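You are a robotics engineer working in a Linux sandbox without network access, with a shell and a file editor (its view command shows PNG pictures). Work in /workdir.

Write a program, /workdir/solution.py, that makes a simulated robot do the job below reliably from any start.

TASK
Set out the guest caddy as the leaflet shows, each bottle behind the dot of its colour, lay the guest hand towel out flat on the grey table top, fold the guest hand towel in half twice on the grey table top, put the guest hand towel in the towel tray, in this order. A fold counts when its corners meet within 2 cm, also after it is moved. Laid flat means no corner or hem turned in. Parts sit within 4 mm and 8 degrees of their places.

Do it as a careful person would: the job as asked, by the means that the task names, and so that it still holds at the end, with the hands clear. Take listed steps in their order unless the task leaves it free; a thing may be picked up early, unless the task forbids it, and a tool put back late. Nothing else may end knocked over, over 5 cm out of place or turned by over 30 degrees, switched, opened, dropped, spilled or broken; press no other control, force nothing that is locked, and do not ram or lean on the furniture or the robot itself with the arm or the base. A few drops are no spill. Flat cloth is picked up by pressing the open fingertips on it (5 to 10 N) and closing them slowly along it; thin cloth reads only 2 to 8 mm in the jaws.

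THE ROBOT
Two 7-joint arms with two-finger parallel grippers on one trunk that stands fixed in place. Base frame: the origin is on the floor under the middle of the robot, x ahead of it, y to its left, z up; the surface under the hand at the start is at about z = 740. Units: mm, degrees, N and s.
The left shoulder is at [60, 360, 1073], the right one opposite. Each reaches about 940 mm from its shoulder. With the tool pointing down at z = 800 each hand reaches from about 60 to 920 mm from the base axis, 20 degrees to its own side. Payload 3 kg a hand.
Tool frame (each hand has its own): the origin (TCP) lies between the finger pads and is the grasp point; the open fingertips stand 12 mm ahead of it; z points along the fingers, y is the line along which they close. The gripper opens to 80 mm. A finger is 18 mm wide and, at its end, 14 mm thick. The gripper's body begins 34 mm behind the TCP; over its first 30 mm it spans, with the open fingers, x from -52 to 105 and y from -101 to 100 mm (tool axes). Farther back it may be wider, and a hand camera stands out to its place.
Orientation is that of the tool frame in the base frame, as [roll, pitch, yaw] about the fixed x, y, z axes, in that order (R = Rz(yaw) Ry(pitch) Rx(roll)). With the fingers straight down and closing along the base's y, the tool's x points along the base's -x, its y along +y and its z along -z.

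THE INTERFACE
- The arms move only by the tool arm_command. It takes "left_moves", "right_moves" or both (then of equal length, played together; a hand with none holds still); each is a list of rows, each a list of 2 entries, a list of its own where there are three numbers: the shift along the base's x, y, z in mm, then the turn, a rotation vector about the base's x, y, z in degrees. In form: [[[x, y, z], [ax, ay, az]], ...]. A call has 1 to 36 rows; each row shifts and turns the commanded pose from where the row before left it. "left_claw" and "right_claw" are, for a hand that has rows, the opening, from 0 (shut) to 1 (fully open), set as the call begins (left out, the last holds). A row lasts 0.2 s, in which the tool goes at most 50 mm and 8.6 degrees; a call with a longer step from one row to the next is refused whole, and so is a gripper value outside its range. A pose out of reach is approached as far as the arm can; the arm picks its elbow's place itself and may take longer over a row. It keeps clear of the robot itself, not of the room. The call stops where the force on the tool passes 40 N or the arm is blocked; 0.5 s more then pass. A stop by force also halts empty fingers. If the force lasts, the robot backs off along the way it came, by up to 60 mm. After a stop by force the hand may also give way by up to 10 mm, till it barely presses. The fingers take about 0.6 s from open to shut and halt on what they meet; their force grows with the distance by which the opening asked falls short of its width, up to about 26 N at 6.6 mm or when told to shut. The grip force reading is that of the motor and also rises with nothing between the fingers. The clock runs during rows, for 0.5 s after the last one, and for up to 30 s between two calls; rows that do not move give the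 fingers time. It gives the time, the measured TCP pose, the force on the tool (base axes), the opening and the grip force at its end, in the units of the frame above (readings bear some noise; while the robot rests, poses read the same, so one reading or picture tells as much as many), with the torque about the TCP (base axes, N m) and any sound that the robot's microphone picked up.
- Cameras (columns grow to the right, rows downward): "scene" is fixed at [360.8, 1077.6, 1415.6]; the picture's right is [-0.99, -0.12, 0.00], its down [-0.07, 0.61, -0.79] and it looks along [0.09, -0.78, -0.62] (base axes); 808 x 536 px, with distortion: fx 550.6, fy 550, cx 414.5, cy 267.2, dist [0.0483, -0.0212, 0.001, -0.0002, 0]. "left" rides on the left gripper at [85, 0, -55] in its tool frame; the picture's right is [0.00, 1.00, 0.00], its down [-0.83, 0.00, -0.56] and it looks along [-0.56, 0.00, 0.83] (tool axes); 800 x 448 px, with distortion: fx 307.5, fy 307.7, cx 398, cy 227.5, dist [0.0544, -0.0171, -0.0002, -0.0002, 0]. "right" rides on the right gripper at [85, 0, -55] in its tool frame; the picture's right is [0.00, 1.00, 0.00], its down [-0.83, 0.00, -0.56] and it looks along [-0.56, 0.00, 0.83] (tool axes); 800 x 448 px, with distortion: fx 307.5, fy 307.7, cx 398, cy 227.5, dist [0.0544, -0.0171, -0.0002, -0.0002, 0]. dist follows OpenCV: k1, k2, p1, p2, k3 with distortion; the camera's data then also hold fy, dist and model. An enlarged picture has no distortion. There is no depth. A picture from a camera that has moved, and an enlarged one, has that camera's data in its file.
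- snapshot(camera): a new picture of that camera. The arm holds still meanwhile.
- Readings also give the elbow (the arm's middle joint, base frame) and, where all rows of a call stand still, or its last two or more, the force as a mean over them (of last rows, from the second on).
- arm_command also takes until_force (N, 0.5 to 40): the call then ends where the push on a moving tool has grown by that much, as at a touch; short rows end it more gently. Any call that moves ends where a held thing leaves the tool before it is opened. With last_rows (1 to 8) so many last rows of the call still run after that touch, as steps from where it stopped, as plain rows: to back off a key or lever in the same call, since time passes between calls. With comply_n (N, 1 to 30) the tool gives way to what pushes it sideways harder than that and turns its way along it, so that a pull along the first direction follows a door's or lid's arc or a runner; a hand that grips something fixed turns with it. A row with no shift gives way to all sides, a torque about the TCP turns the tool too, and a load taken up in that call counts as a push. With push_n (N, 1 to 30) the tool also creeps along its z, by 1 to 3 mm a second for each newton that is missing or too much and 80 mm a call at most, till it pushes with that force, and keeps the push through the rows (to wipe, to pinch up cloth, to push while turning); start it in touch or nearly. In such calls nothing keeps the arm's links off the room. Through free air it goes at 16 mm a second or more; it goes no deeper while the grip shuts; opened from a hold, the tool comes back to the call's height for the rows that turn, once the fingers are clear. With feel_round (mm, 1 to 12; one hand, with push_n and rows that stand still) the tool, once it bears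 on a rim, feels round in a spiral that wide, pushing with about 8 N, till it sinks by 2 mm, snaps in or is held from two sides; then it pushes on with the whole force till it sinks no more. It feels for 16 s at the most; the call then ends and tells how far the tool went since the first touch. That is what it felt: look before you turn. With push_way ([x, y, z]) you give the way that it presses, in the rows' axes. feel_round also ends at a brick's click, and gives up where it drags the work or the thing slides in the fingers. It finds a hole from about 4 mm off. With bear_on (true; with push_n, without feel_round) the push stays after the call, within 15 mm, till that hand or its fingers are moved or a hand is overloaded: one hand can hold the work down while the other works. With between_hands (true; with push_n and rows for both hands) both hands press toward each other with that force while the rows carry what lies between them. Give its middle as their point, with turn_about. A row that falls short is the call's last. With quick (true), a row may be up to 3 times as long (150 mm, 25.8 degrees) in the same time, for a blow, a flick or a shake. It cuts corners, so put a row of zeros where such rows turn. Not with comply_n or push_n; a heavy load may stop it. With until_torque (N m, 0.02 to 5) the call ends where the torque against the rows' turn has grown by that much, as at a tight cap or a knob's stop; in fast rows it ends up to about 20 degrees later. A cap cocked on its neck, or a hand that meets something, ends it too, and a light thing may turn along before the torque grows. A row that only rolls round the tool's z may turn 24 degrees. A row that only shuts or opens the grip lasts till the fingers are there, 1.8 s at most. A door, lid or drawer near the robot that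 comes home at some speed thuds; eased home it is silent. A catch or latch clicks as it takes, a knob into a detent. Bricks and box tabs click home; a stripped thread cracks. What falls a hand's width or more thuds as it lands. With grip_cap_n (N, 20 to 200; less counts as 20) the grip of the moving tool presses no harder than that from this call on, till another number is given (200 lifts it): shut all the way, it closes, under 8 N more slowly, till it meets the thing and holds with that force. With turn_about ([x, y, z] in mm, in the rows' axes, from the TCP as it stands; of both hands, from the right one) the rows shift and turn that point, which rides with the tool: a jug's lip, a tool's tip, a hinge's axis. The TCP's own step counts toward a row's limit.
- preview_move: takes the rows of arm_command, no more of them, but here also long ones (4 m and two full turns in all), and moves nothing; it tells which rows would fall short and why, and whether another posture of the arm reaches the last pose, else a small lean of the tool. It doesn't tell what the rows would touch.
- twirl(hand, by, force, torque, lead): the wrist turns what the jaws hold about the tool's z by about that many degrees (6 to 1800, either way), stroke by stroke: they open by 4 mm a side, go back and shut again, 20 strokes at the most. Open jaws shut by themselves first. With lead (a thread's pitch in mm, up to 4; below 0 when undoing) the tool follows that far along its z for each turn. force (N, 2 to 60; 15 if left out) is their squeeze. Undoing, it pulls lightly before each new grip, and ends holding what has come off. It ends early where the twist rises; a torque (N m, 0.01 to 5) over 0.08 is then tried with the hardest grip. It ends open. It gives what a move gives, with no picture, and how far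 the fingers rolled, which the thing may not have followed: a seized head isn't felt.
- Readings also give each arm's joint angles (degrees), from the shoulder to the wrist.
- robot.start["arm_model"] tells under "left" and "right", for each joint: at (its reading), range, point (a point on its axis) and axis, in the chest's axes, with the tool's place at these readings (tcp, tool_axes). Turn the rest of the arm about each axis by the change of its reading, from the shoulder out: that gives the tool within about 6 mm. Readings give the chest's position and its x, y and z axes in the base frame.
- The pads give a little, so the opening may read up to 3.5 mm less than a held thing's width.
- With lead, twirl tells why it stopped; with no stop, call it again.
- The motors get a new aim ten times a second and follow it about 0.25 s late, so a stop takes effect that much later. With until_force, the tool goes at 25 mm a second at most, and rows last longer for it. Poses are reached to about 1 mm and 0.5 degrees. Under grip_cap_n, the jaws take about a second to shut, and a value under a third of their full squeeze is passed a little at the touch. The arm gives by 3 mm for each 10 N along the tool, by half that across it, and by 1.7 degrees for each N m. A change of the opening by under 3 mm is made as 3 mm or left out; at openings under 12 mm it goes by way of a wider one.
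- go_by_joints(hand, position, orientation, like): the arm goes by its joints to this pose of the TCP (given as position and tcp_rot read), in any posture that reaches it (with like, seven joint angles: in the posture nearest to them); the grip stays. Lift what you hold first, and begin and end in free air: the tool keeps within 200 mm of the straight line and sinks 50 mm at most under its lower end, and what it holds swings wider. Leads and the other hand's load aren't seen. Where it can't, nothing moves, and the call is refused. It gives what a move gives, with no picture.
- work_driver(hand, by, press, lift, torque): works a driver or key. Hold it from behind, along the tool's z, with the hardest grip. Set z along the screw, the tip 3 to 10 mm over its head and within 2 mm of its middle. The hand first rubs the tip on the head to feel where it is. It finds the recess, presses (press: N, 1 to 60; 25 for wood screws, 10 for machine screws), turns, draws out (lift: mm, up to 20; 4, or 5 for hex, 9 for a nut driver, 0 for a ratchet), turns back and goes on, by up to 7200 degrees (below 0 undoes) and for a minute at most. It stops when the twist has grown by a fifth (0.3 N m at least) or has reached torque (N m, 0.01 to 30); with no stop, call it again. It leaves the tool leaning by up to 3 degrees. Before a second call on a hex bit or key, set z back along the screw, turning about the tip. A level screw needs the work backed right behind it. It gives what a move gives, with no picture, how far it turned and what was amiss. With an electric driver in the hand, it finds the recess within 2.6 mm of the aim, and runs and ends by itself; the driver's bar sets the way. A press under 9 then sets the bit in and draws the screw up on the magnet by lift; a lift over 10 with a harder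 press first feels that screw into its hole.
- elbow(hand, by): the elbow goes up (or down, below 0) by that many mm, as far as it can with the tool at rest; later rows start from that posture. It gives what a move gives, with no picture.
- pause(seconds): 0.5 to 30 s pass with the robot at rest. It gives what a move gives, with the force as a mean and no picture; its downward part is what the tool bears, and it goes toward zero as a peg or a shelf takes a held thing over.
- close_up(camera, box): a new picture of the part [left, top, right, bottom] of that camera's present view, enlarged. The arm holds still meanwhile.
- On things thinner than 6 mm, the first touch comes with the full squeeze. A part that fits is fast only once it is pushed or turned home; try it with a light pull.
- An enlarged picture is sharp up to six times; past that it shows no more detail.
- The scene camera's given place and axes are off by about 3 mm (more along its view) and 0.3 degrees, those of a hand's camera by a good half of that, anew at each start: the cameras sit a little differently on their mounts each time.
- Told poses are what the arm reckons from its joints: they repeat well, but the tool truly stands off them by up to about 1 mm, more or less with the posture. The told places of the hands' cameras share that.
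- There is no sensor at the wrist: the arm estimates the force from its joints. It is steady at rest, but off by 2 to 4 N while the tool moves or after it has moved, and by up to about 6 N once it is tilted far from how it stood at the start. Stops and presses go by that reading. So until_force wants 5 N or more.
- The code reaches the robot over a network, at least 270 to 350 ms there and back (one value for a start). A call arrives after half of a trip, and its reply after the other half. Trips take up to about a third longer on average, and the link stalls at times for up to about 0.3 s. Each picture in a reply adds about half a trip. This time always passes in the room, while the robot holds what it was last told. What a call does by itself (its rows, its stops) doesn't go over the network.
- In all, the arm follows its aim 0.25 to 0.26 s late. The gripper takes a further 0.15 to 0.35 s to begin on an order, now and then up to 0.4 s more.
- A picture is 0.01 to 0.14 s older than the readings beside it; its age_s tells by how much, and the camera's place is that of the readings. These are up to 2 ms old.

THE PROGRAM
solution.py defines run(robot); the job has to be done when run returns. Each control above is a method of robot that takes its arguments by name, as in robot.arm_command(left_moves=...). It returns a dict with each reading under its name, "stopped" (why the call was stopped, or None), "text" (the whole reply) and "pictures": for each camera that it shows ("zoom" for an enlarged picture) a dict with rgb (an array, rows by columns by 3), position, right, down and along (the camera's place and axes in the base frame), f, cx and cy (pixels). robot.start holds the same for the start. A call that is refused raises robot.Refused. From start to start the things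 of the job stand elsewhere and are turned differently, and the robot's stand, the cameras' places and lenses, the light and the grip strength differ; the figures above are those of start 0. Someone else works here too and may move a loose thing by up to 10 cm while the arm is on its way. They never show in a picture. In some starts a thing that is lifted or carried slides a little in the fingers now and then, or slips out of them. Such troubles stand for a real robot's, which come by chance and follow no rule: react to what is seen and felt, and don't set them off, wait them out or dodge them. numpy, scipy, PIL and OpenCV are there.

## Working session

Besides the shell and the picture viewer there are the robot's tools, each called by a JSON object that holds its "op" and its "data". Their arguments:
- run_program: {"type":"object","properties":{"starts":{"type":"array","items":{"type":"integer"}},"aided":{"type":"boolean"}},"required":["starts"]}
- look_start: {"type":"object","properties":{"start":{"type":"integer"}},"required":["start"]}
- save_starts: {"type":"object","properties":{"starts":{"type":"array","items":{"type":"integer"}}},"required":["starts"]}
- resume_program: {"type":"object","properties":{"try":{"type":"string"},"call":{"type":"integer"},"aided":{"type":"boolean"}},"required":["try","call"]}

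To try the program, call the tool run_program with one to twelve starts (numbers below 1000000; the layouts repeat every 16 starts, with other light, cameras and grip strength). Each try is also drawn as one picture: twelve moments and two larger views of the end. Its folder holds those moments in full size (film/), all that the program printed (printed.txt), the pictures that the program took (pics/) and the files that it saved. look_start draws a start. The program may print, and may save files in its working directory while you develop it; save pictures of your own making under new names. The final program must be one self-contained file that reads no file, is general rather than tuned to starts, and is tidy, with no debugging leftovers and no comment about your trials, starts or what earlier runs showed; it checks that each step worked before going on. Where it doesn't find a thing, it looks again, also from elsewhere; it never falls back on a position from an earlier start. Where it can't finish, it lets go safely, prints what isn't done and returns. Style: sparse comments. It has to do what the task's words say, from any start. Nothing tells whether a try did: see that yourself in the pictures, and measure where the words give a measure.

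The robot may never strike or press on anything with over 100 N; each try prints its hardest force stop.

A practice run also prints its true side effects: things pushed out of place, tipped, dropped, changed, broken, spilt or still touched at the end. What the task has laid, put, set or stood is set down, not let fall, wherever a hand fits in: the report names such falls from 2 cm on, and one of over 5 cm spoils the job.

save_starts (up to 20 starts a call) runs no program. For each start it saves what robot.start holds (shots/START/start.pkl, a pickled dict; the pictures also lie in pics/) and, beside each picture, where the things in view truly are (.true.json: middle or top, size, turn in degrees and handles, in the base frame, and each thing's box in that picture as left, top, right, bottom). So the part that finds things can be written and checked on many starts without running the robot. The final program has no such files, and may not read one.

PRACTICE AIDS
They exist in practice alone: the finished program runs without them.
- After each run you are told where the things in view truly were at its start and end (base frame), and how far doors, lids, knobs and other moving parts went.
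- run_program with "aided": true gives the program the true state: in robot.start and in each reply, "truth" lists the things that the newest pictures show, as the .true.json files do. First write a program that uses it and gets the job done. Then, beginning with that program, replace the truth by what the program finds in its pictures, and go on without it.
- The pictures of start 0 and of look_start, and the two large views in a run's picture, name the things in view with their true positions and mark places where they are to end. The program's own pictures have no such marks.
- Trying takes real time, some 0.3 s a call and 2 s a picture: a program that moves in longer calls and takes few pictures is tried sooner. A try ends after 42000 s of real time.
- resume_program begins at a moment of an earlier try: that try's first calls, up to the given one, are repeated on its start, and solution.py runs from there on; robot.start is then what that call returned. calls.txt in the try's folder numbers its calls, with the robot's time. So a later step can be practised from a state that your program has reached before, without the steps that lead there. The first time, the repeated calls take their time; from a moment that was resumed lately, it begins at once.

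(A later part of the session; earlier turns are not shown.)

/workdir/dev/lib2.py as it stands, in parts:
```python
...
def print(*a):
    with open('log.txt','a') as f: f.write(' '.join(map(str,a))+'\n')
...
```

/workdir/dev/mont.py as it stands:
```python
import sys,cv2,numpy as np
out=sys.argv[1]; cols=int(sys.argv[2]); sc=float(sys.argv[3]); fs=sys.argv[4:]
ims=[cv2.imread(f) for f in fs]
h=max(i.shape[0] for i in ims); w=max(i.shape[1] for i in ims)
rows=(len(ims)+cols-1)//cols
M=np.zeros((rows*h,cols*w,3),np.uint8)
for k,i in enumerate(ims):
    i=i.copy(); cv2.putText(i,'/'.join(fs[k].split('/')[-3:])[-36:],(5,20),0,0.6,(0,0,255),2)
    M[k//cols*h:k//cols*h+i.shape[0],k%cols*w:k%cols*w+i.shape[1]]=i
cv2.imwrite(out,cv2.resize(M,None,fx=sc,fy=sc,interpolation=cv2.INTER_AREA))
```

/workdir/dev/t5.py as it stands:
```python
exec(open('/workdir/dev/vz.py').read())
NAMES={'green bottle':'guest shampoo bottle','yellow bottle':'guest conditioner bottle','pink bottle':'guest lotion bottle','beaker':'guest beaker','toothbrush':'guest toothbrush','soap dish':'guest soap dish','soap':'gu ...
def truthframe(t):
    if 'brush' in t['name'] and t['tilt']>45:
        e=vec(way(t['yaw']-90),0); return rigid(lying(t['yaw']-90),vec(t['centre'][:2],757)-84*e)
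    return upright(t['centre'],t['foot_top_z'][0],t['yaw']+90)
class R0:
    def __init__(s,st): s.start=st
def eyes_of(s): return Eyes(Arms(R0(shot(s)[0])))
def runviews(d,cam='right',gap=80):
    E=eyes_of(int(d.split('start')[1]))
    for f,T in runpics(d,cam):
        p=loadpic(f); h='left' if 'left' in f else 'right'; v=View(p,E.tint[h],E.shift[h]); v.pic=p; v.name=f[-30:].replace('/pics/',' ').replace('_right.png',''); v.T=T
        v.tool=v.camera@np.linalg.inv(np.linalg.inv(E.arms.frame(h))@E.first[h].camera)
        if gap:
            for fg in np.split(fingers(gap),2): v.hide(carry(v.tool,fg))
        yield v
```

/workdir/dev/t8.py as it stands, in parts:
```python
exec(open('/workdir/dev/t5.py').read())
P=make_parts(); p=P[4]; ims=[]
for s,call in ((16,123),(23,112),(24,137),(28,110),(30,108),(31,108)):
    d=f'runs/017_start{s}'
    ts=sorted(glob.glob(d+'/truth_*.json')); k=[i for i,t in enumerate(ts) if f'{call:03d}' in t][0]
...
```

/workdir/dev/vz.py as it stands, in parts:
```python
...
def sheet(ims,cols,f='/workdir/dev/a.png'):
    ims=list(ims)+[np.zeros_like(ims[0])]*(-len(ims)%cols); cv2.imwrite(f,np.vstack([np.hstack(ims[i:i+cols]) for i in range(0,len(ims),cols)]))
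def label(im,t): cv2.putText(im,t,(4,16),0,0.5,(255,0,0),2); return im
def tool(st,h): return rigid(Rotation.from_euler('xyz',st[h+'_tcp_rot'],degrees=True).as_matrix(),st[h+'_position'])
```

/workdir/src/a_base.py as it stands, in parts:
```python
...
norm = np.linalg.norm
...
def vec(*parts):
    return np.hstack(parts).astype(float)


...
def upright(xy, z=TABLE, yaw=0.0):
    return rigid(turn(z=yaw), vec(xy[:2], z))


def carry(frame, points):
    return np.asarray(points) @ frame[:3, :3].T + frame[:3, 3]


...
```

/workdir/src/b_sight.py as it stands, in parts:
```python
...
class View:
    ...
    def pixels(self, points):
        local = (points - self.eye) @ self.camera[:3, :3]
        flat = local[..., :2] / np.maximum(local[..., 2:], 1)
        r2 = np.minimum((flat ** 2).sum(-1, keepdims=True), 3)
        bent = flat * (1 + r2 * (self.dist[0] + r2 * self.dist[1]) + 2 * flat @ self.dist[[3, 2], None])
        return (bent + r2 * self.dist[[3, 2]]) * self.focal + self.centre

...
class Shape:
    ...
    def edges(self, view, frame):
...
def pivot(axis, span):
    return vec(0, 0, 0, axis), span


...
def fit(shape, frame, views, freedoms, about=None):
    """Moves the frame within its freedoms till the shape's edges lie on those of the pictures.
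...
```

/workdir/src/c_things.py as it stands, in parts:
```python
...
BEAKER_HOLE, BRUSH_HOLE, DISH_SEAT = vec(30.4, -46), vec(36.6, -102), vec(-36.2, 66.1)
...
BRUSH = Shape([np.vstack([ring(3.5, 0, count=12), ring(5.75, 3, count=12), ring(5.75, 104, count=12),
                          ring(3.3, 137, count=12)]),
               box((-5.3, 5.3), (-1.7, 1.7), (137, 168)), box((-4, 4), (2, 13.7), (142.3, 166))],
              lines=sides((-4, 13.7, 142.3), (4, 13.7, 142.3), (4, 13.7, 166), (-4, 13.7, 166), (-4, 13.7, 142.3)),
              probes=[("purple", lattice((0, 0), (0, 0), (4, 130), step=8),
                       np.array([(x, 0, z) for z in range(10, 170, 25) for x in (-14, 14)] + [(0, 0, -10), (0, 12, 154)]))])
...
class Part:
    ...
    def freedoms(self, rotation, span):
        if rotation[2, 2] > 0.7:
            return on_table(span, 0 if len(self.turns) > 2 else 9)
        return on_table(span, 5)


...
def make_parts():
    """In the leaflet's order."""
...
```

View /workdir/dev/a.png

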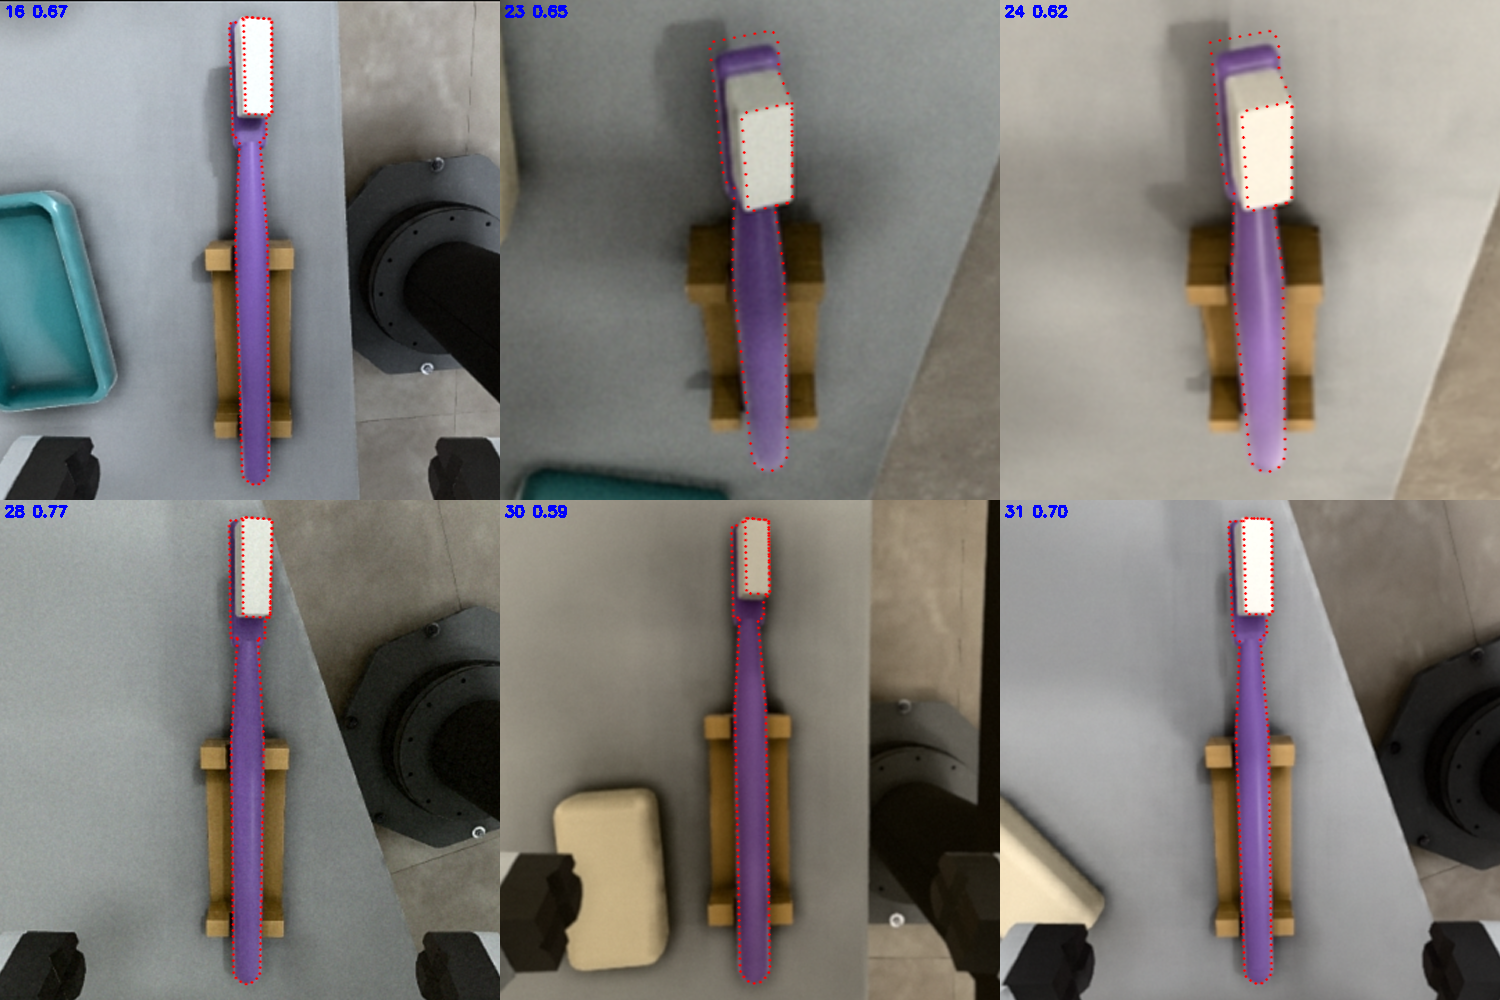

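```bash
cd /workdir; cat > dev/t9.py <<'E'
exec(open('/workdir/dev/t5.py').read())
P=make_parts(); p=P[4]
for s in (23,30,18,17):
    d=f'runs/017_start{s}'; out=[]
    for v in runviews(d):
        t=v.T.get('guest toothbrush')
        if not t or t['tilt']<80 or t['centre'][2]>765: continue
        F=truthframe(t); ax=F[:3,2]
        if norm(v.eye-F[:3,3])>330 or BRUSH.edges(v,F)[3]<.8: continue
        F2,sc=fit(BRUSH,F,[v],p.freedoms(F,4)+[pivot(ax,30)],carry(F,(0,0,84)))
        out.append((v.name[-3:],round(sc,2),round(Rotation.from_matrix(F[:3,:3].T@F2[:3,:3]).as_rotvec(degrees=True)[2])))
    print(s,out)
E
python dev/t9.py; f(){ grep -v "STOP.*changed by as much\|FINAL\| detect .*err\| lower -> \(-\?[0-3]\.\)" runs/017_start$1/log.txt | sed 's/  */ /g' | cut -c1-190; }; echo == 19; f 19 | head -70
```

```text
23 [('139', 0.45, 8), ('145', 0.58, 15), ('151', 0.62, 15), ('157', 0.6, 16), ('163', 0.61, 16), ('169', 0.61, 16)]
30 [('046', 0.47, 3), ('134', 0.53, 15), ('140', 0.53, 15), ('192', 0.51, 6)]
18 [('131', 0.66, 14), ('137', 0.64, 14), ('144', 0.64, 14)]
17 [('044', 0.71, 9), ('138', 0.62, 14)]
== 19
0 spot_caddy False [0.15] False
0 spot_caddy True [0.68, 0.33, 0.28] [-1.9 -0.5]
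4 7.2 get_bearings -> . [0.15, 0.68, 0.33, 0.28, 0.77] F[ 589. -260.5 740. ][0. 0. 0.1] F[ 706.4 -166.2 740. ][ 0. 0. -2.1] F[485.5 507.9 740. ][0. 0. 9.1] 286.5459752788519 cpu6
5 7.2 plan green bottle -> [Plan(0 right [ 401. -169. 804. 0. 0. 0.] [ 625. -162. 812. 0. 0. 0.]) True] 
7 refit green bottle True 0.65 err[-1.2 -0.1 0. ]
13 34.2 pick green bottle -> True [0.65] gap 29.4 T[403.0, -168.0] z740.0 tilt0 yaw-92.0 
16 38.2 gauge green bottle -> F[ 0. -0.4 65.3][-180. -1. -180.] [0.67] from F[-0. 0. 64.][-180. 0. -180.] gap 29.4 T[627.0, -162.0] z872.0 tilt1 yaw-92.0 
18 40.7 gauge green bottle -> F[ 0.3 0. 65.4][-180. -1.2 -180. ] [0.7] from F[ 0. -0.4 65.3][-180. -1. -180.] gap 29.4 T[627.0, -162.0] z789.0 tilt1 yaw-92.0 
26 53.2 is_home green bottle . -> True [0.55] T[628.0, -162.0] z748.0 tilt0 yaw-91.0 seat[ 626.6 -161.8] caddy[ 590.3 -259.9] T[592.0, -260.0] z740.0 tilt0 yaw-90.0 
29 56.1 plan yellow bottle -> [Plan(2 right [ 488. -310. 804. 90. 0. 0.] [ 625. -206. 812. 90. 0. 0.]) True] 
31 refit yellow bottle True 0.61 err[-1.5 -1.2 0. ]
35 69.7 pick yellow bottle -> True [0.61] gap 28.6 T[491.0, -309.0] z740.0 tilt0 yaw-75.0 
 STOP 37 72.9 stopped in row 4 (right hand): the held thing left the tool; the commanded pose is now the measured one
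42 81.5 detect yellow bottle . -> None [0.28, 0.22, 0.32, 0.23, 0.24] None T[542.0, -295.0] z741.0 tilt89 yaw-90.0 
44 85.2 detect yellow bottle . -> None [0.27, 0.33, 0.22, 0.23, 0.22] None T[542.0, -295.0] z741.0 tilt89 yaw-90.0 
46 89.5 detect yellow bottle . -> None [0.29, 0.35, 0.22, 0.34, 0.24] None T[542.0, -295.0] z741.0 tilt89 yaw-90.0 
48 93.2 detect yellow bottle . -> None [0.19, 0.3, 0.1, 0.19, 0.24] None T[542.0, -295.0] z741.0 tilt89 yaw-90.0 
51 101.6 detect yellow bottle . -> None [0.17, 0.27, 0.27, 0.3, 0.21] None T[542.0, -295.0] z741.0 tilt89 yaw-90.0 
54 110.4 detect yellow bottle . -> None [0.21, 0.26, 0.25, 0.3, 0.32] None T[542.0, -295.0] z741.0 tilt89 yaw-90.0 
56 114.9 detect yellow bottle . -> None [0.24, 0.23, 0.27, 0.19, 0.24] None T[542.0, -295.0] z741.0 tilt89 yaw-90.0 
59 120.9 detect yellow bottle . -> None [0.32, 0.29, 0.35, 0.3, 0.25] None T[542.0, -295.0] z741.0 tilt89 yaw-90.0 
61 124.7 detect yellow bottle . -> None [0.22, 0.28, 0.21, 0.17, 0.2] None T[542.0, -295.0] z741.0 tilt89 yaw-90.0 
64 134.8 detect yellow bottle . -> None [0.24, 0.25, 0.27, 0.26, 0.29] None T[542.0, -295.0] z741.0 tilt89 yaw-90.0 
66 141.5 plan pink bottle -> [Plan(1 right [ 486. -104. 804. -30. 0. 0.] [ 625. -250. 812. -30. 0. 0.]) True] 
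68 refit pink bottle True 0.72 err[-1.4 0.3 0. ]
73 155.8 pick pink bottle -> True [0.72] gap 28.8 T[489.0, -104.0] z740.0 tilt0 yaw80.0 
76 159.8 gauge pink bottle -> F[ 0.7 -0.2 64.9][-180. -1.1 -180. ] [0.63] from F[ 0. -0. 64.][-180. 0. -180.] gap 28.8 T[626.0, -251.0] z873.0 tilt0 yaw80.0 
76 spot_caddy True [0.58] [-1.3 0.3]
79 163.4 gauge pink bottle -> F[ 1.4 -0. 64. ][-180. -1. -180.] [0.71] from F[ 0.7 -0.2 64.9][-180. -1.1 -180. ] gap 28.8 T[628.0, -249.0] z789.0 tilt1 yaw80.0 
79 spot_caddy True [0.47, 0.5, 0.38, 0.13] [-1.3 0.2]
86 spot_caddy True [0.46, 0.47, 0.26, 0.19] [-1.2 0.2]
86 175.4 is_home pink bottle . -> True [0.63] T[630.0, -251.0] z748.0 tilt0 yaw80.0 seat[ 627.2 -249.6] caddy[ 590.8 -259.8] T[592.0, -260.0] z740.0 tilt0 yaw-90.0 
88 179.6 detect yellow bottle . -> None [0.18, 0.31, 0.27, 0.38, 0.29] None T[542.0, -295.0] z741.0 tilt89 yaw-90.0 
90 183.0 detect yellow bottle . -> None [0.26, 0.32, 0.28, 0.22, 0.24] None T[542.0, -295.0] z741.0 tilt89 yaw-90.0 
92 187.3 detect yellow bottle . -> None [0.31, 0.34, 0.38, 0.35, 0.42] None T[542.0, -295.0] z741.0 tilt89 yaw-90.0 
94 191.6 detect yellow bottle . -> None [0.26, 0.2, 0.36, 0.23, 0.2] None T[542.0, -295.0] z741.0 tilt89 yaw-90.0 
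97 201.3 detect yellow bottle . -> None [0.26, 0.28, 0.25, 0.3, 0.43] None T[542.0, -295.0] z741.0 tilt89 yaw-90.0 
99 208.1 plan beaker -> [Plan(1 right [ 480. -375. 810. -45. 0. 0.] [ 620. -306. 818. -45. 0. 0.]) True] 
101 refit beaker True 0.69 err[-0.1 -0.1 -0.5]
107 221.4 pick beaker -> True [0.69] gap 50.1 T[482.0, -374.0] z740.0 tilt0 yaw179.0 
110 225.1 gauge beaker -> F[-0.6 -0.2 69. ][-180. -0.2 -180. ] [0.52, 0.55, 0.14, 0.15] from F[ 0. -0. 70.][-180. 0. -180.] gap 50.1 T[620.0, -307.0] z873.0 tilt1 yaw180.0 
110 spot_caddy True [0.57] [-0.9 0. ]
115 231.4 gauge beaker -> F[ 0.3 -0.2 69.1][-180. -0.3 -180. ] [0.59] from F[-0.6 -0.2 69. ][-180. -0.2 -180. ] gap 50.1 T[621.0, -306.0] z787.0 tilt1 yaw180.0 
115 spot_caddy True [0.45, 0.45, 0.1, 0.34] [-1. 0.2]
123 spot_caddy True [0.45, 0.41, 0.13, 0.13] [-0.9 0.1]
123 243.7 is_home beaker . -> True [0.64] T[622.0, -307.0] z748.0 tilt0 yaw180.0 seat[ 621.8 -305.7] caddy[ 591.1 -259.9] T[592.0, -260.0] z740.0 tilt0 yaw-90.0 
125 247.5 detect yellow bottle . -> None [0.26, 0.35, 0.29, 0.12, 0.19] None T[542.0, -295.0] z741.0 tilt89 yaw-90.0 
127 250.8 detect yellow bottle . -> None [0.22, 0.23, 0.27, 0.18, 0.23] None T[542.0, -295.0] z741.0 tilt89 yaw-90.0 
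129 254.7 detect yellow bottle . -> None [0.32, 0.39, 0.18, 0.45, 0.34] None T[542.0, -295.0] z741.0 tilt89 yaw-90.0 
131 258.2 detect yellow bottle . -> None [0.31, 0.33, 0.35, 0.25, 0.21] None T[542.0, -295.0] z741.0 tilt89 yaw-90.0 
135 268.8 detect yellow bottle . -> None [0.24, 0.27, 0.19, 0.28, 0.31] None T[542.0, -295.0] z741.0 tilt89 yaw-90.0 
137 276.1 plan toothbrush -> [Plan(84 right [ 342. -256. 766. 55. -9. -12.] [ 575. -472. 755. 60. -8. -13.]) False] cpu2
139 refit toothbrush False 0.33 None T[330.0, -274.0] z750.0 tilt90 yaw-35.0
139 280.0 pick toothbrush -> False [0.33] gap 80.1 T[330.0, -274.0] z750.0 tilt90 yaw-35.0 
141 283.9 detect yellow bottle . -> None [0.31, 0.27, 0.33, 0.25, 0.2] None T[542.0, -295.0] z741.0 tilt89 yaw-90.0 
143 291.9 detect yellow bottle . -> None [0.27, 0.31, 0.22, 0.36, 0.21] None T[542.0, -295.0] z741.0 tilt89 yaw-90.0 
145 296.1 detect yellow bottle . -> None [0.31, 0.34, 0.17, 0.38, 0.4] None T[542.0, -295.0] z741.0 tilt89 yaw-90.0 
147 299.5 detect yellow bottle . -> None [0.19, 0.26, 0.31, 0.14, 0.18] None T[542.0, -295.0] z741.0 tilt89 yaw-90.0 
150 308.0 detect yellow bottle . -> None [0.24, 0.29, 0.23, 0.21, 0.31] None T[542.0, -295.0] z741.0 tilt89 yaw-90.0 
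152 315.5 plan toothbrush -> [Plan(85 right [ 341. -257. 766. 55. -9. -12.] [ 519. -501. 755. 60. -8. -13.]) False] cpu2
154 refit toothbrush True 0.42 err[-0.5 -0.5 -4. ]
160 329.5 pick toothbrush -> True [0.42] gap 10.9 T[330.0, -274.0] z750.0 tilt90 yaw-35.0 
163 337.8 set_down right [ 519. -501.2 754.9 60. -7.5 -13. ] -> None 
168 spot_caddy True [0.58] [-3.2 -0.4]
168 346.3 detect yellow bottle . -> None [0.31, 0.23, 0.27, 0.26, 0.2] None T[542.0, -295.0] z741.0 tilt89 yaw-90.0 
168 refit soap dish False 0.4 None T[374.0, -439.0] z740.0 tilt0 yaw0.0
170 353.9 detect yellow bottle . -> None [0.27, 0.25, 0.34, 0.18, 0.18] None T[542.0, -295.0] z741.0 tilt89 yaw-90.0 
172 357.8 detect yellow bottle . -> None [0.31, 0.34, 0.17, 0.25, 0.36] None T[542.0, -295.0] z741.0 tilt89 yaw-90.0 
174 361.1 detect yellow bottle . -> None [0.26, 0.32, 0.35, 0.13, 0.22] None T[542.0, -295.0] z741.0 tilt89 yaw-90.0 
177 370.0 detect yellow bottle . -> None [0.26, 0.26, 0.17, 0.29, 0.24] None T[542.0, -295.0] z741.0 tilt89 yaw-90.0 
```

```bash
cd /workdir; f(){ grep -v "STOP.*changed by as much\|FINAL\| detect .*err\| lower -> \(-\?[0-3]\.\)" runs/017_start$1/log.txt | sed 's/  */ /g' | cut -c1-170; }; echo == 26; f 26 | grep -v "detect.*None T\|refit.*True" | head -50; ls runs/017_start19/pics | head -30 | tr '\n' ' '; ls runs/017_start26/pics | head -30 | tr '\n' ' '
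```

```text
== 26
0 spot_caddy False [0.15, 0.17, 0.13] False
0 spot_caddy True [0.75, 0.41, 0.75] [-1.1 -0.2]
4 6.7 get_bearings -> . [0.15, 0.17, 0.13, 0.75, 0.41] F[ 690.4 -360.2 740. ][ 0. 0. -0.1] F[ 871.5 -327.9 740. ][ 0. 0. -0.2] F[708.5 369.9 740. ][ 0. 0. 22.1] 387.94230
5 6.7 plan green bottle -> [Plan(0 right [ 523. -312. 804. -0. 0. 0.] [ 727. -262. 812. -0. 0. 0.]) True] 
13 31.2 pick green bottle -> True [0.68] gap 29.4 T[524.0, -312.0] z740.0 tilt0 yaw-56.0 
 STOP 15 35.0 stopped in row 7 (right hand): the held thing left the tool; the commanded pose is now the measured one
24 49.1 plan green bottle -> [None False] cpu4
27 56.3 plan yellow bottle -> [Plan(0 right [ 573. -410. 804. 0. 0. 0.] [ 727. -306. 812. 0. 0. 0.]) True] 
35 70.5 pick yellow bottle -> True [0.72] gap 29.2 T[574.0, -410.0] z740.0 tilt0 yaw-112.0 
38 75.1 gauge yellow bottle -> None [0.22, 0.21, 0.21, 0.2] from F[ 0. 0. 64.][-180. 0. -180.] gap 27.0 T[728.0, -304.0] z855.0 tilt5 yaw-105.0 
40 80.8 lower -> 18.30 
40 80.8 set_down right [ 573.8 -410.3 803.6 0.3 -0.2 -0.3] -> None 
46 87.5 plan yellow bottle -> [Plan(0 right [ 572. -406. 804. -0. 0. 0.] [ 727. -306. 812. 0. 0. 0.]) True] 
54 101.9 pick yellow bottle -> True [0.69] gap 28.6 T[573.0, -406.0] z740.0 tilt0 yaw-105.0 
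 STOP 56 105.7 stopped in row 8 (right hand): the held thing left the tool; the commanded pose is now the measured one
62 112.1 plan yellow bottle -> [Plan(0 right [ 648. -367. 804. -0. 0. 0.] [ 727. -306. 812. 0. 0. 0.]) True] 
64 refit yellow bottle False 0.36 None T[646.0, -367.0] z748.0 tilt0 yaw-105.0
64 115.9 pick yellow bottle -> False [0.36] gap 79.9 T[646.0, -367.0] z748.0 tilt0 yaw-105.0 
67 118.6 plan yellow bottle -> [Plan(0 right [ 648. -367. 804. -0. 0. 0.] [ 727. -306. 812. -0. 0. 0.]) True] 
69 refit yellow bottle False 0.32 None T[646.0, -367.0] z748.0 tilt0 yaw-105.0
69 122.5 pick yellow bottle -> False [0.32] gap 79.9 T[646.0, -367.0] z748.0 tilt0 yaw-105.0 
72 125.1 plan yellow bottle -> [Plan(0 right [ 648. -367. 804. 0. 0. 0.] [ 727. -306. 812. 0. 0. 0.]) True] 
74 refit yellow bottle False 0.31 None T[646.0, -367.0] z748.0 tilt0 yaw-105.0
74 129.1 pick yellow bottle -> False [0.31] gap 79.9 T[646.0, -367.0] z748.0 tilt0 yaw-105.0 
77 131.8 plan yellow bottle -> [Plan(0 right [ 648. -367. 804. 0. 0. 0.] [ 727. -306. 812. 0. 0. 0.]) True] 
79 refit yellow bottle False 0.34 None T[646.0, -367.0] z748.0 tilt0 yaw-105.0
79 135.4 pick yellow bottle -> False [0.34] gap 79.9 T[646.0, -367.0] z748.0 tilt0 yaw-105.0 
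82 138.1 plan pink bottle -> [Plan(0 right [ 461. -221. 804. 0. 0. 0.] [ 727. -350. 812. 0. 0. 0.]) True] 
90 152.8 pick pink bottle -> True [0.73] gap 29.2 T[462.0, -221.0] z740.0 tilt0 yaw67.0 
93 157.4 gauge pink bottle -> F[ 1. -0.4 64.2][-180. -0.7 -180. ] [0.69] from F[-0. -0. 64.][-180. 0. -180.] gap 29.2 T[727.0, -351.0] z872.0 tilt0 yaw67.0 
98 163.6 gauge pink bottle -> F[ 1.1 -0.4 64. ][-180. -0.7 -180. ] [0.69] from F[ 1. -0.4 64.2][-180. -0.7 -180. ] gap 29.2 T[728.0, -350.0] z789.0 tilt1 yaw67.0 
105 175.3 is_home pink bottle . -> True [0.65] T[729.0, -350.0] z748.0 tilt0 yaw67.0 seat[ 727.6 -350.6] caddy[ 691.1 -360.5] T[692.0, -360.0] z740.0 tilt0 yaw-90.0 
108 178.1 plan beaker -> [Plan(1 right [ 472. -514. 810. 45. 0. 0.] [ 721. -406. 818. 45. 0. 0.]) True] 
113 189.0 pick beaker -> True [0.69] gap 51.3 T[473.0, -513.0] z740.0 tilt0 yaw-128.0 
116 193.4 gauge beaker -> F[ 1. -0.4 69.8][-180. 0.1 -180. ] [0.58] from F[ 0. 0. 70.][-180. 0. -180.] gap 51.3 T[720.0, -407.0] z872.0 tilt0 yaw-127.0 
121 199.5 gauge beaker -> F[ 0.9 -0.5 68.9][-180. 0.1 -180. ] [0.62] from F[ 1. -0.4 69.8][-180. 0.1 -180. ] gap 51.3 T[722.0, -407.0] z788.0 tilt0 yaw-127.0 
121 spot_caddy True [0.48, 0.47, 0.21, 0.19] [ 0.3 -1.2]
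127 209.7 is_home beaker . -> True [0.67] T[722.0, -407.0] z748.0 tilt0 yaw-127.0 seat[ 722.3 -407.2] caddy[ 692. -361.2] T[692.0, -360.0] z740.0 tilt0 yaw-90.0 
130 213.3 plan toothbrush -> [Plan(6 right [ 431. -432. 758. 82. 2. 15.] [ 728. -461. 899. 90. 0. -75.]) True] 
132 refit toothbrush False 0.34 None T[441.0, -366.0] z750.0 tilt90 yaw-9.0
132 218.6 pick toothbrush -> False [0.34] gap 79.9 T[441.0, -366.0] z750.0 tilt90 yaw-9.0 
135 223.6 plan toothbrush -> [Plan(6 right [ 431. -432. 758. 82. 2. 15.] [ 727. -461. 899. 90. -0. -75.]) True] 
137 refit toothbrush False 0.35 None T[441.0, -366.0] z750.0 tilt90 yaw-9.0
137 232.9 pick toothbrush -> False [0.35] gap 79.9 T[441.0, -366.0] z750.0 tilt90 yaw-9.0 
140 237.9 plan toothbrush -> [Plan(14 right [ 428. -434. 755. 82. 2. 15.] [ 727. -453. 899. 90. 0. -75.]) True] 
142 refit toothbrush False 0.27 None T[441.0, -366.0] z750.0 tilt90 yaw-9.0
142 247.3 pick toothbrush -> False [0.27] gap 79.9 T[441.0, -366.0] z750.0 tilt90 yaw-9.0 
145 252.3 plan toothbrush -> [Plan(6 right [ 429. -431. 758. 80. 2. 15.] [ 727. -461. 899. 90. -0. -75.]) True] 
147 refit toothbrush False 0.28 None T[441.0, -366.0] z750.0 tilt90 yaw-9.0
147 261.5 pick toothbrush -> False [0.28] gap 79.9 T[441.0, -366.0] z750.0 tilt90 yaw-9.0 
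000_left.json 000_left.png 000_right.json 000_right.png 000_scene.json 000_scene.png 004_right.json 004_right.png 005_left.json 005_left.png 010_right.json 010_right.png 021_right.json 021_right.png 024_right.json 024_right.png 034_right.json 034_right.png 036_right.json 036_right.png 040_right.json 040_right.png 054_right.json 054_right.png 056_right.json 056_right.png 059_right.json 059_right.png 061_right.json 061_right.png 000_left.json 000_left.png 000_right.json 000_right.png 000_scene.json 000_scene.png 004_right.json 004_right.png 005_left.json 005_left.png 009_right.json 009_right.png 025_right.json 025_right.png 028_right.json 028_right.png 031_right.json 031_right.png 034_right.json 034_right.png 037_right.json 037_right.png 049_right.json 049_right.png 058_right.json 058_right.png 062_right.json 062_right.png 078_right.json 078_right.png 
```

```bash
cd /workdir; python dev/mont.py dev/a.png 2 1 runs/017_start19/pics/054_right.png runs/017_start26/pics/025_right.png runs/017_start26/pics/028_right.png runs/017_start26/pics/049_right.png runs/017_start26/pics/062_right.png runs/017_start26/pics/078_right.png; grep "detect green" runs/017_start26/log.txt | head -8 | cut -c1-200; grep -h "FINAL" runs/017_start26/log.txt  runs/017_start17/log.txt| cut -c1-150
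```

```text
4 6.7 detect green bottle . -> None [0.7, 0.7, 0.7] err[-0.5  0.2  0. ] 
20 41.4 detect green bottle . -> None [0.35, 0.35, 0.3, 0.22, 0.33] None T[519.0, -294.0] z739.0 tilt90 yaw-87.0 
22 45.0 detect green bottle . -> None [0.2, 0.19, 0.2, 0.21, 0.2] None T[519.0, -294.0] z739.0 tilt90 yaw-87.0 
24 49.1 detect green bottle . -> None [0.19, 0.28, 0.17, 0.32, 0.25] err[-1.2  0.5  0. ] 
FINAL green bottle False [-209.5  -32. ] T[519.0, -294.0] z739.0 tilt90 yaw-87.0
FINAL yellow bottle False [-82.5 -61. ] T[646.0, -367.0] z748.0 tilt0 yaw-105.0
FINAL pink bottle True [0.5 0. ] T[729.0, -350.0] z748.0 tilt0 yaw67.0
FINAL beaker True [-0.4 -1. ] T[722.0, -407.0] z748.0 tilt0 yaw-127.0
FINAL toothbrush False [-287.6   96. ] T[441.0, -366.0] z750.0 tilt90 yaw-9.0
FINAL soap dish False [-97.8 142.9] T[558.0, -151.0] z740.0 tilt0 yaw177.0
FINAL soap False [  -7.8 -268.1] T[648.0, -562.0] z740.0 tilt0 yaw-40.0
FINAL green bottle True [-0.5  0. ] T[728.0, -262.0] z748.0 tilt0 yaw-77.0
FINAL yellow bottle True [ 0.5 -1. ] T[729.0, -307.0] z748.0 tilt0 yaw-119.0
FINAL pink bottle True [0.5 0. ] T[729.0, -350.0] z748.0 tilt0 yaw60.0
FINAL beaker True [-0.4 -1. ] T[722.0, -407.0] z748.0 tilt0 yaw-92.0
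FINAL toothbrush False [ 4.4 10. ] T[733.0, -452.0] z747.0 tilt7 yaw-85.0
FINAL soap dish True [0.2 0.9] T[656.0, -293.0] z748.0 tilt0 yaw-90.0
FINAL soap True [-0.8 -0.1] T[655.0, -294.0] z753.0 tilt0 yaw-90.0
```

View /workdir/dev/a.png

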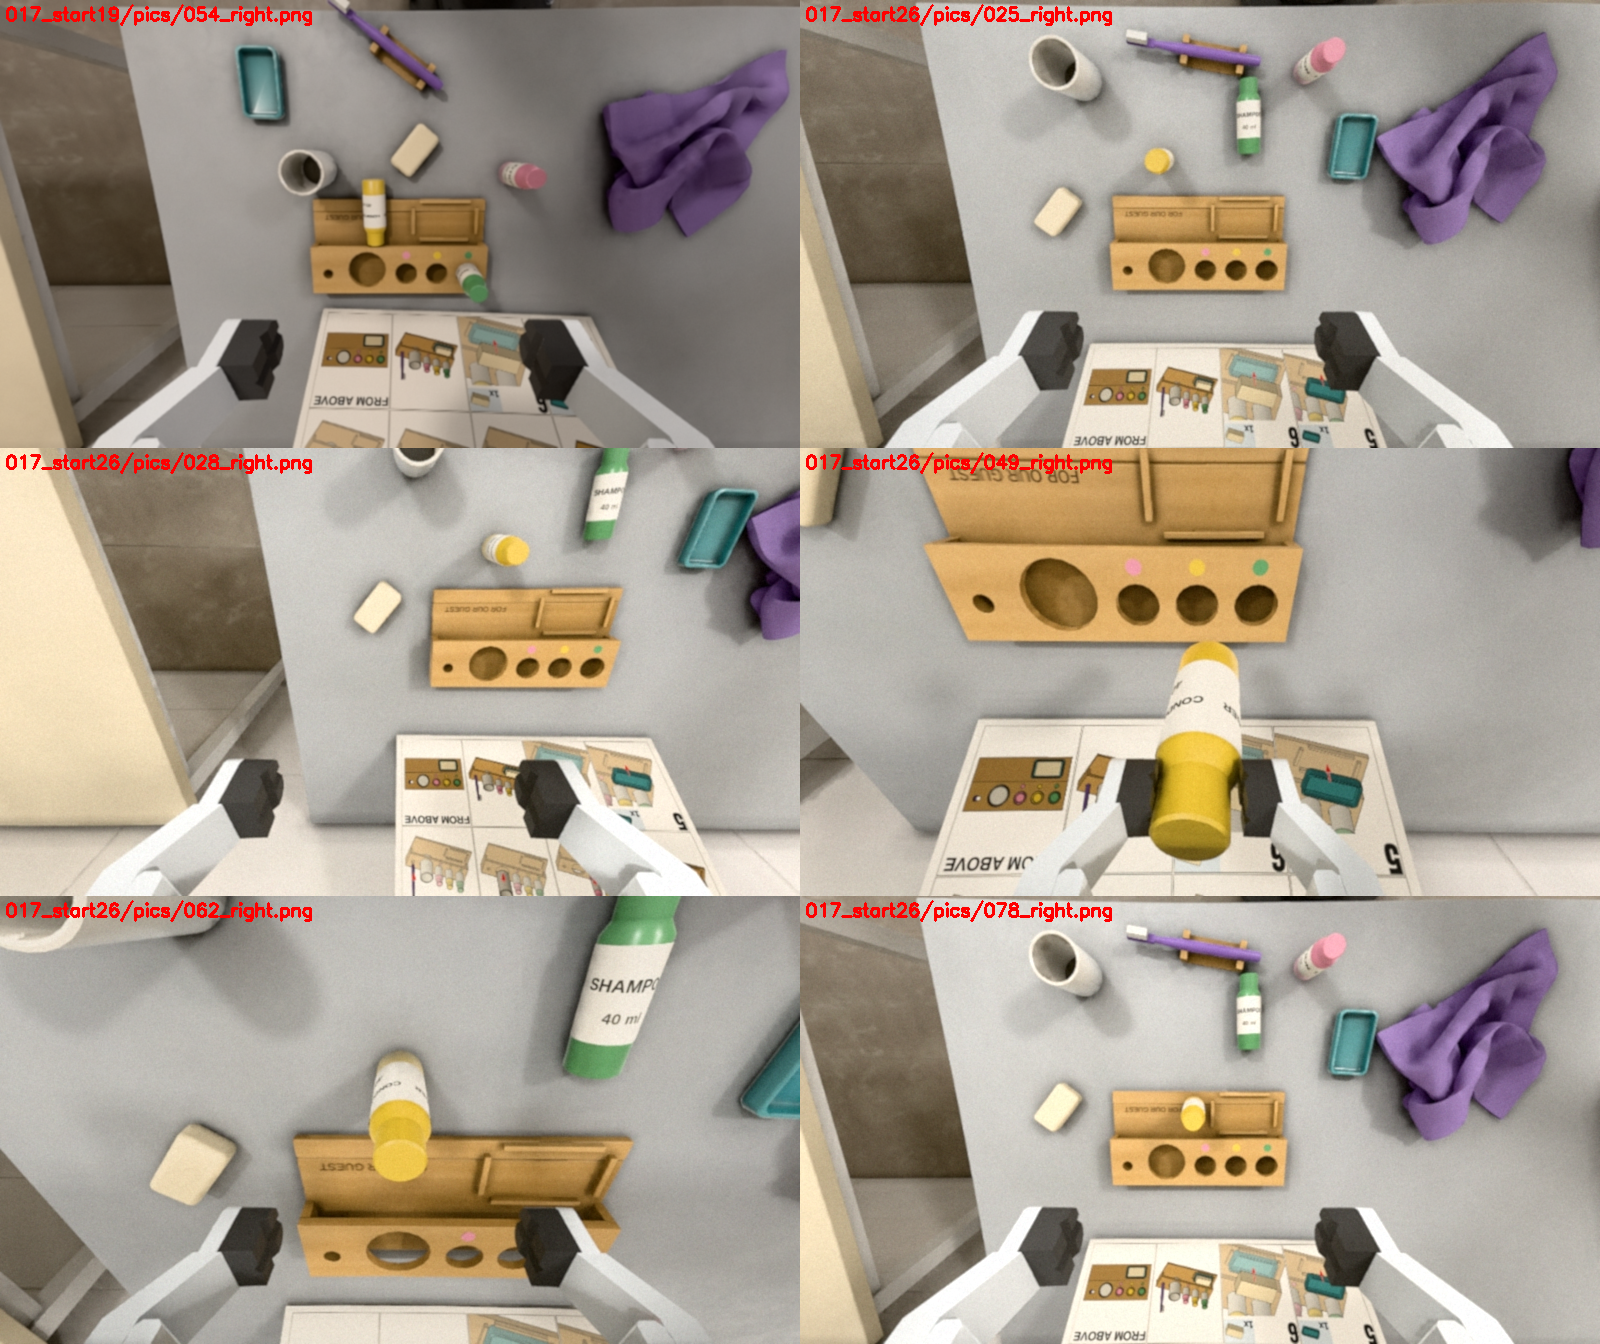

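```bash
cd /workdir; for s in 17 18 21 29; do echo == $s; awk '/plan toothbrush/{p=1} /plan soap dish/{p=0} p' runs/017_start$s/log.txt | grep -v "STOP.*changed by as much\| detect .*err\|refit toothbrush False\|pick toothbrush -> False\|spot_caddy" | sed 's/  */ /g' | cut -c1-220 | head -24; grep "FINAL tooth" runs/017_start$s/log.txt; done
```

```text
== 17
111 185.8 plan toothbrush -> [Plan(6 right [ 472. -421. 758. 93. -1. 15.] [ 727. -463. 899. 90. -0. -75.]) True] 
113 refit toothbrush True 0.41 err[ 0.2 3.5 -4. ]
119 200.4 pick toothbrush -> True [0.41] gap 10.3 T[470.0, -354.0] z750.0 tilt90 yaw4.0 
123 212.4 gauge toothbrush -> F[-145.6 0.4 38.4][-104.2 -0. -90. ] [0.84] from F[-145.6 0. 40. ][-105. 0. -90.] gap 10.3 T[521.0, -169.0] z895.0 tilt16 yaw5.0 
124 217.8 gauge_brush -> F[-146.1 0. 38.1][-104.2 -0. -90. ] [0.84] 
136 237.8 lower -> -2.80 
140 242.8 is_home toothbrush . -> False [0.26] T[733.0, -452.0] z747.0 tilt7 yaw-85.0 seat[ 728.3 -465.5] caddy[ 692.2 -363.4] T[692.0, -360.0] z740.0 tilt0 yaw-90.0 
143 248.6 plan toothbrush -> [Plan(102 right [ 789. -481. 764. -15. -0. -0.] [ 468. -600. 753. -90. 0. 0.]) False] cpu2
148 262.7 plan toothbrush -> [Plan(106 right [ 790. -481. 764. -15. -0. -0.] [ 468. -600. 753. -90. 0. 0.]) False] cpu2
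153 276.2 plan toothbrush -> [Plan(82 right [ 779. -479. 764. -15. -0. -0.] [ 468. -600. 753. -90. 0. 0.]) False] cpu2
157 289.7 plan toothbrush -> [None False] cpu2
FINAL toothbrush False [ 4.4 10. ] T[733.0, -452.0] z747.0 tilt7 yaw-85.0
== 18
104 185.6 plan toothbrush -> [Plan(6 right [ 398. -464. 758. 92. -0. 15.] [ 675. -462. 899. 90. 0. -75.]) True] 
109 195.9 plan toothbrush -> [Plan(6 right [ 396. -465. 758. 91. -0. 15.] [ 675. -462. 899. 90. 0. -75.]) True] 
114 211.2 plan toothbrush -> [Plan(6 right [ 396. -464. 758. 91. -0. 15.] [ 675. -462. 899. 90. 0. -75.]) True] 
116 refit toothbrush True 0.43 err[ 1.6 4.8 -4. ]
119 228.4 pick toothbrush -> True [0.43] gap 10.4 T[399.0, -397.0] z750.0 tilt90 yaw2.0 
123 240.9 gauge toothbrush -> F[-145.3 0.3 40. ][-105.1 0. -90. ] [0.85] from F[-145.6 0. 40. ][-105. 0. -90.] gap 10.4 T[522.0, -170.0] z898.0 tilt14 yaw6.0 
124 246.2 gauge_brush -> F[-145.6 0. 40.2][-105.1 0. -90. ] [0.85] 
134 263.0 lower -> 21.20 
135 264.3 lower -> 21.10 
142 272.9 lower -> 21.00 
143 274.3 lower -> 20.90 
149 282.4 lower -> 21.00 
150 283.7 lower -> 20.90 
156 291.8 lower -> 20.80 
157 293.2 lower -> 20.80 
163 302.3 lower -> -2.50 
167 307.1 is_home toothbrush . -> True [0.47] T[677.0, -457.0] z748.0 tilt2 yaw-89.0 seat[ 680. -464.4] caddy[ 643.8 -362.3] T[642.0, -360.0] z740.0 tilt0 yaw-90.0 
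FINAL toothbrush True [0.4 1. ] T[679.0, -461.0] z748.0 tilt0 yaw-89.0
== 21
112 189.7 plan toothbrush -> [Plan(6 right [ 434. -640. 758. 89. 0. 15.] [ 726. -661. 899. 90. 0. -75.]) True] 
117 200.0 plan toothbrush -> [Plan(6 right [ 436. -640. 758. 90. 0. 15.] [ 725. -661. 899. 90. 0. -75.]) True] 
122 215.8 plan toothbrush -> [Plan(6 right [ 436. -640. 758. 90. 0. 15.] [ 726. -661. 899. 90. 0. -75.]) True] 
127 231.5 plan toothbrush -> [Plan(6 right [ 436. -640. 758. 90. -0. 15.] [ 726. -661. 899. 90. 0. -75.]) True] 
132 247.3 plan toothbrush -> [Plan(6 right [ 436. -640. 758. 90. 0. 15.] [ 725. -661. 899. 90. -0. -75.]) True] 
137 263.3 plan toothbrush -> [Plan(6 right [ 434. -640. 758. 89. 0. 15.] [ 726. -661. 899. 90. 0. -75.]) True] 
139 refit toothbrush True 0.41 err[ 1.7 4. -4. ]
145 284.1 pick toothbrush -> True [0.41] gap 10.7 T[438.0, -574.0] z750.0 tilt90 yaw0.0 
149 298.7 gauge toothbrush -> F[-145.3 0.2 39.1][-105.2 -0. -90. ] [0.88] from F[-145.6 0. 40. ][-105. -0. -90.] gap 10.4 T[521.0, -170.0] z896.0 tilt15 yaw7.0 
150 304.7 gauge_brush -> F[-145.5 0. 40.4][-105.2 -0. -90. ] [0.88] 
162 323.5 lower -> 22.20 
169 331.9 lower -> 22.20 
175 339.6 lower -> 22.00 
180 347.0 lower -> -2.10 
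184 352.4 is_home toothbrush . -> True [0.39] T[729.0, -659.0] z748.0 tilt0 yaw-86.0 seat[ 729.5 -664.7] caddy[ 693.7 -562.5] T[692.0, -560.0] z740.0 tilt0 yaw-90.0 
FINAL toothbrush True [-0.6  3. ] T[728.0, -659.0] z748.0 tilt0 yaw-86.0
== 29
120 203.0 plan toothbrush -> [Plan(103 left [ 231. -221. 764. -85. 0. -0.] [ 455. -37. 753. -150. 0. 0.]) False] cpu5
122 refit toothbrush True 0.41 err[ 1.4 -0.2 -4. ]
125 219.3 pick toothbrush -> True [0.41] gap 11.1 T[235.0, -243.0] z750.0 tilt90 yaw5.0 
128 227.3 lower -> -0.20 
128 227.3 set_down left [ 455.4 -37. 753. -150. 0. 0. ] -> None 
135 242.1 plan toothbrush -> [Plan(15 right [375. -80. 755. 29. 13. 7.] [ 526. -353. 899. 90. 0. -75.]) True] 
137 refit toothbrush True 0.43 err[-2.4 -2. -3.3]
143 260.7 pick toothbrush -> True [0.43] gap 10.3 T[436.0, -47.0] z738.0 tilt90 yaw-60.0 
147 274.1 gauge toothbrush -> F[-148.7 -0.2 50.5][-105.3 -0. -90. ] [0.76] from F[-143.5 0. 48. ][-105. -0. -90.] gap 10.3 T[527.0, -170.0] z886.0 tilt15 yaw1.0 
148 279.4 gauge_brush -> F[-148.7 -0.2 50.5][-105.3 -0. -90. ] [0.76] 
160 297.9 lower -> 23.74 
167 305.9 lower -> 23.74 
172 312.4 lower -> 23.64 
178 320.2 lower -> 23.74 
184 328.9 lower -> -2.16 
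188 333.4 is_home toothbrush . -> True [0.49] T[529.0, -359.0] z748.0 tilt0 yaw-90.0 seat[ 529.8 -365.1] caddy[ 493.6 -263. ] T[492.0, -260.0] z740.0 tilt0 yaw-90.0 
FINAL toothbrush True [0.4 3. ] T[529.0, -359.0] z748.0 tilt0 yaw-90.0
```

```bash
cd /workdir; cat > dev/t8.py <<'E'
exec(open('/workdir/dev/t5.py').read())
ims=[]
for s in (17,18,21,29):
    d=f'runs/017_start{s}'; n=0
    vs=[v for v in runviews(d,gap=10) if abs(v.tool[2,2]+.26)<.1 and v.tool[2,3]<950]
    for v in vs[:2]:
        T=v.T; c=upright(T['guest caddy']['centre']) if 'guest caddy' in T else c
        print(s,v.name,v.tool[:3,3],T.get('guest toothbrush'))
        p=v.pixels(carry(c,vec(BRUSH_HOLE,34)[None]))[0].astype(int)
        im=v.pic['rgb'][0:200,300:500,::-1]; ims.append(label(cv2.resize(im,(400,400),interpolation=cv2.INTER_CUBIC),f'{s} {p}'))
sheet(ims,4)
E
python dev/t8.py
```

```text
17 017_start17 159 [ 726.4  -464.79  940.36] {'name': 'guest toothbrush', 'centre': [727.0, -460.0, 875.0], 'size': [18.0, 12.0, 168.0], 'yaw': -86.0, 'tilt': 0, 'foot_top_z': [791.0, 959.0]}
18 017_start18 161 [ 675.7  -461.58  940.41] {'name': 'guest toothbrush', 'centre': [675.0, -459.0, 877.0], 'size': [18.0, 12.0, 168.0], 'yaw': -86.0, 'tilt': 1, 'foot_top_z': [793.0, 961.0]}
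18 017_start18 168 [ 676.04 -462.06  932.66] {'name': 'guest toothbrush', 'centre': [675.0, -460.0, 870.0], 'size': [18.0, 12.0, 168.0], 'yaw': -87.0, 'tilt': 1, 'foot_top_z': [786.0, 954.0]}
21 017_start21 191 [ 727.26 -660.62  940.25] {'name': 'guest toothbrush', 'centre': [726.0, -656.0, 876.0], 'size': [18.0, 12.0, 168.0], 'yaw': -83.0, 'tilt': 0, 'foot_top_z': [792.0, 960.0]}
21 017_start21 199 [ 727.18 -661.27  932.99] {'name': 'guest toothbrush', 'centre': [726.0, -657.0, 869.0], 'size': [18.0, 12.0, 168.0], 'yaw': -84.0, 'tilt': 1, 'foot_top_z': [785.0, 953.0]}
29 017_start29 188 [ 527.15 -353.98  945.85] {'name': 'guest toothbrush', 'centre': [526.0, -359.0, 874.0], 'size': [18.0, 12.0, 168.0], 'yaw': -89.0, 'tilt': 0, 'foot_top_z': [790.0, 958.0]}
29 017_start29 195 [ 526.62 -353.82  938.86] {'name': 'guest toothbrush', 'centre': [526.0, -359.0, 867.0], 'size': [18.0, 12.0, 168.0], 'yaw': -89.0, 'tilt': 0, 'foot_top_z': [783.0, 951.0]}
```

View /workdir/dev/a.png

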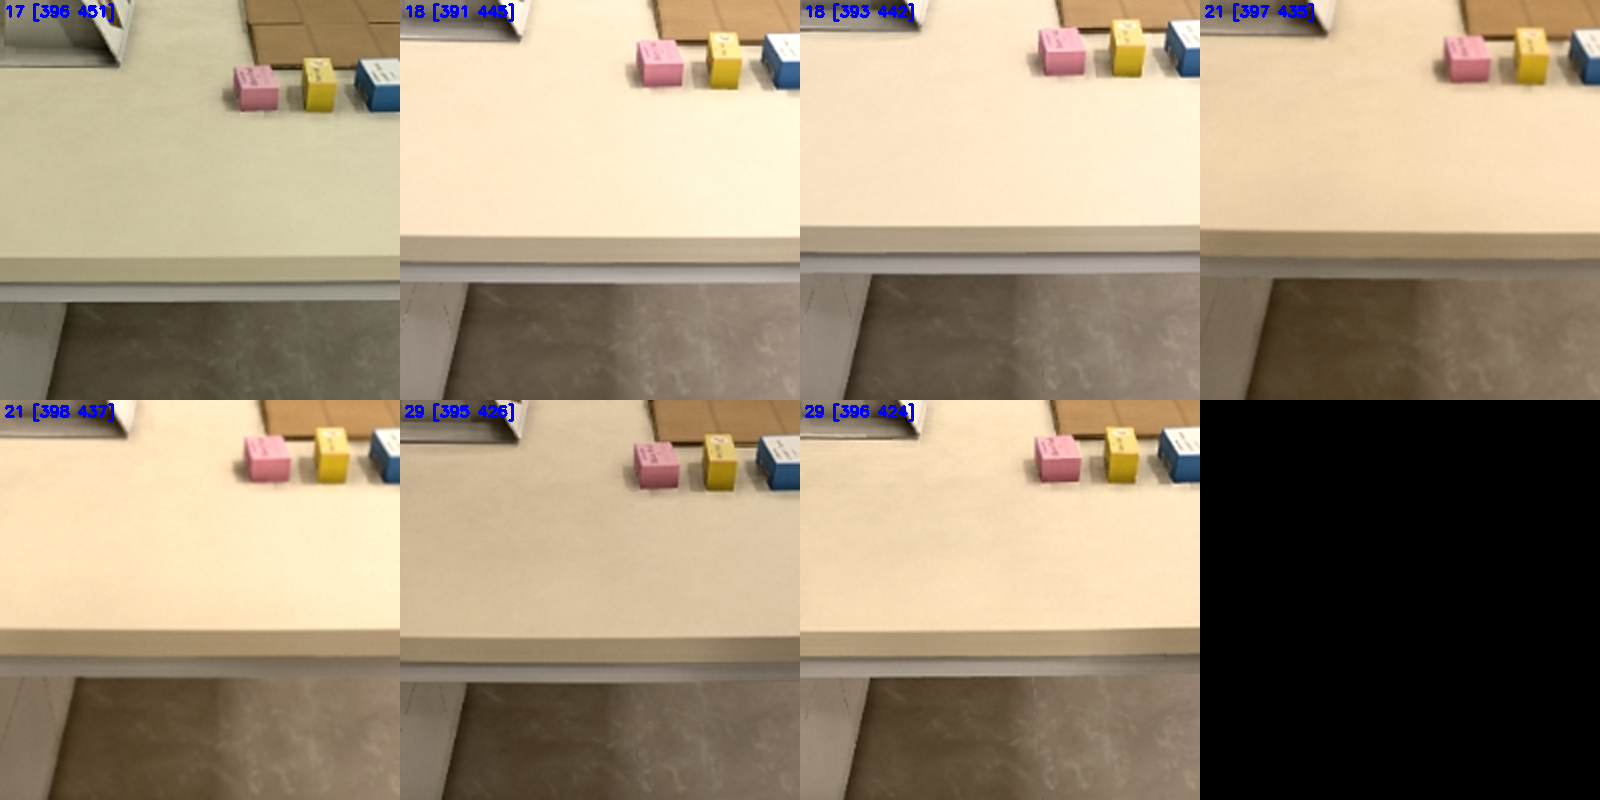

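```bash
cd /workdir; sed -i 's/\[0:200,300:500,::-1\]/[248:448,300:500,::-1]/' dev/t8.py; python dev/t8.py >/dev/null
```

```text
(no output)
```

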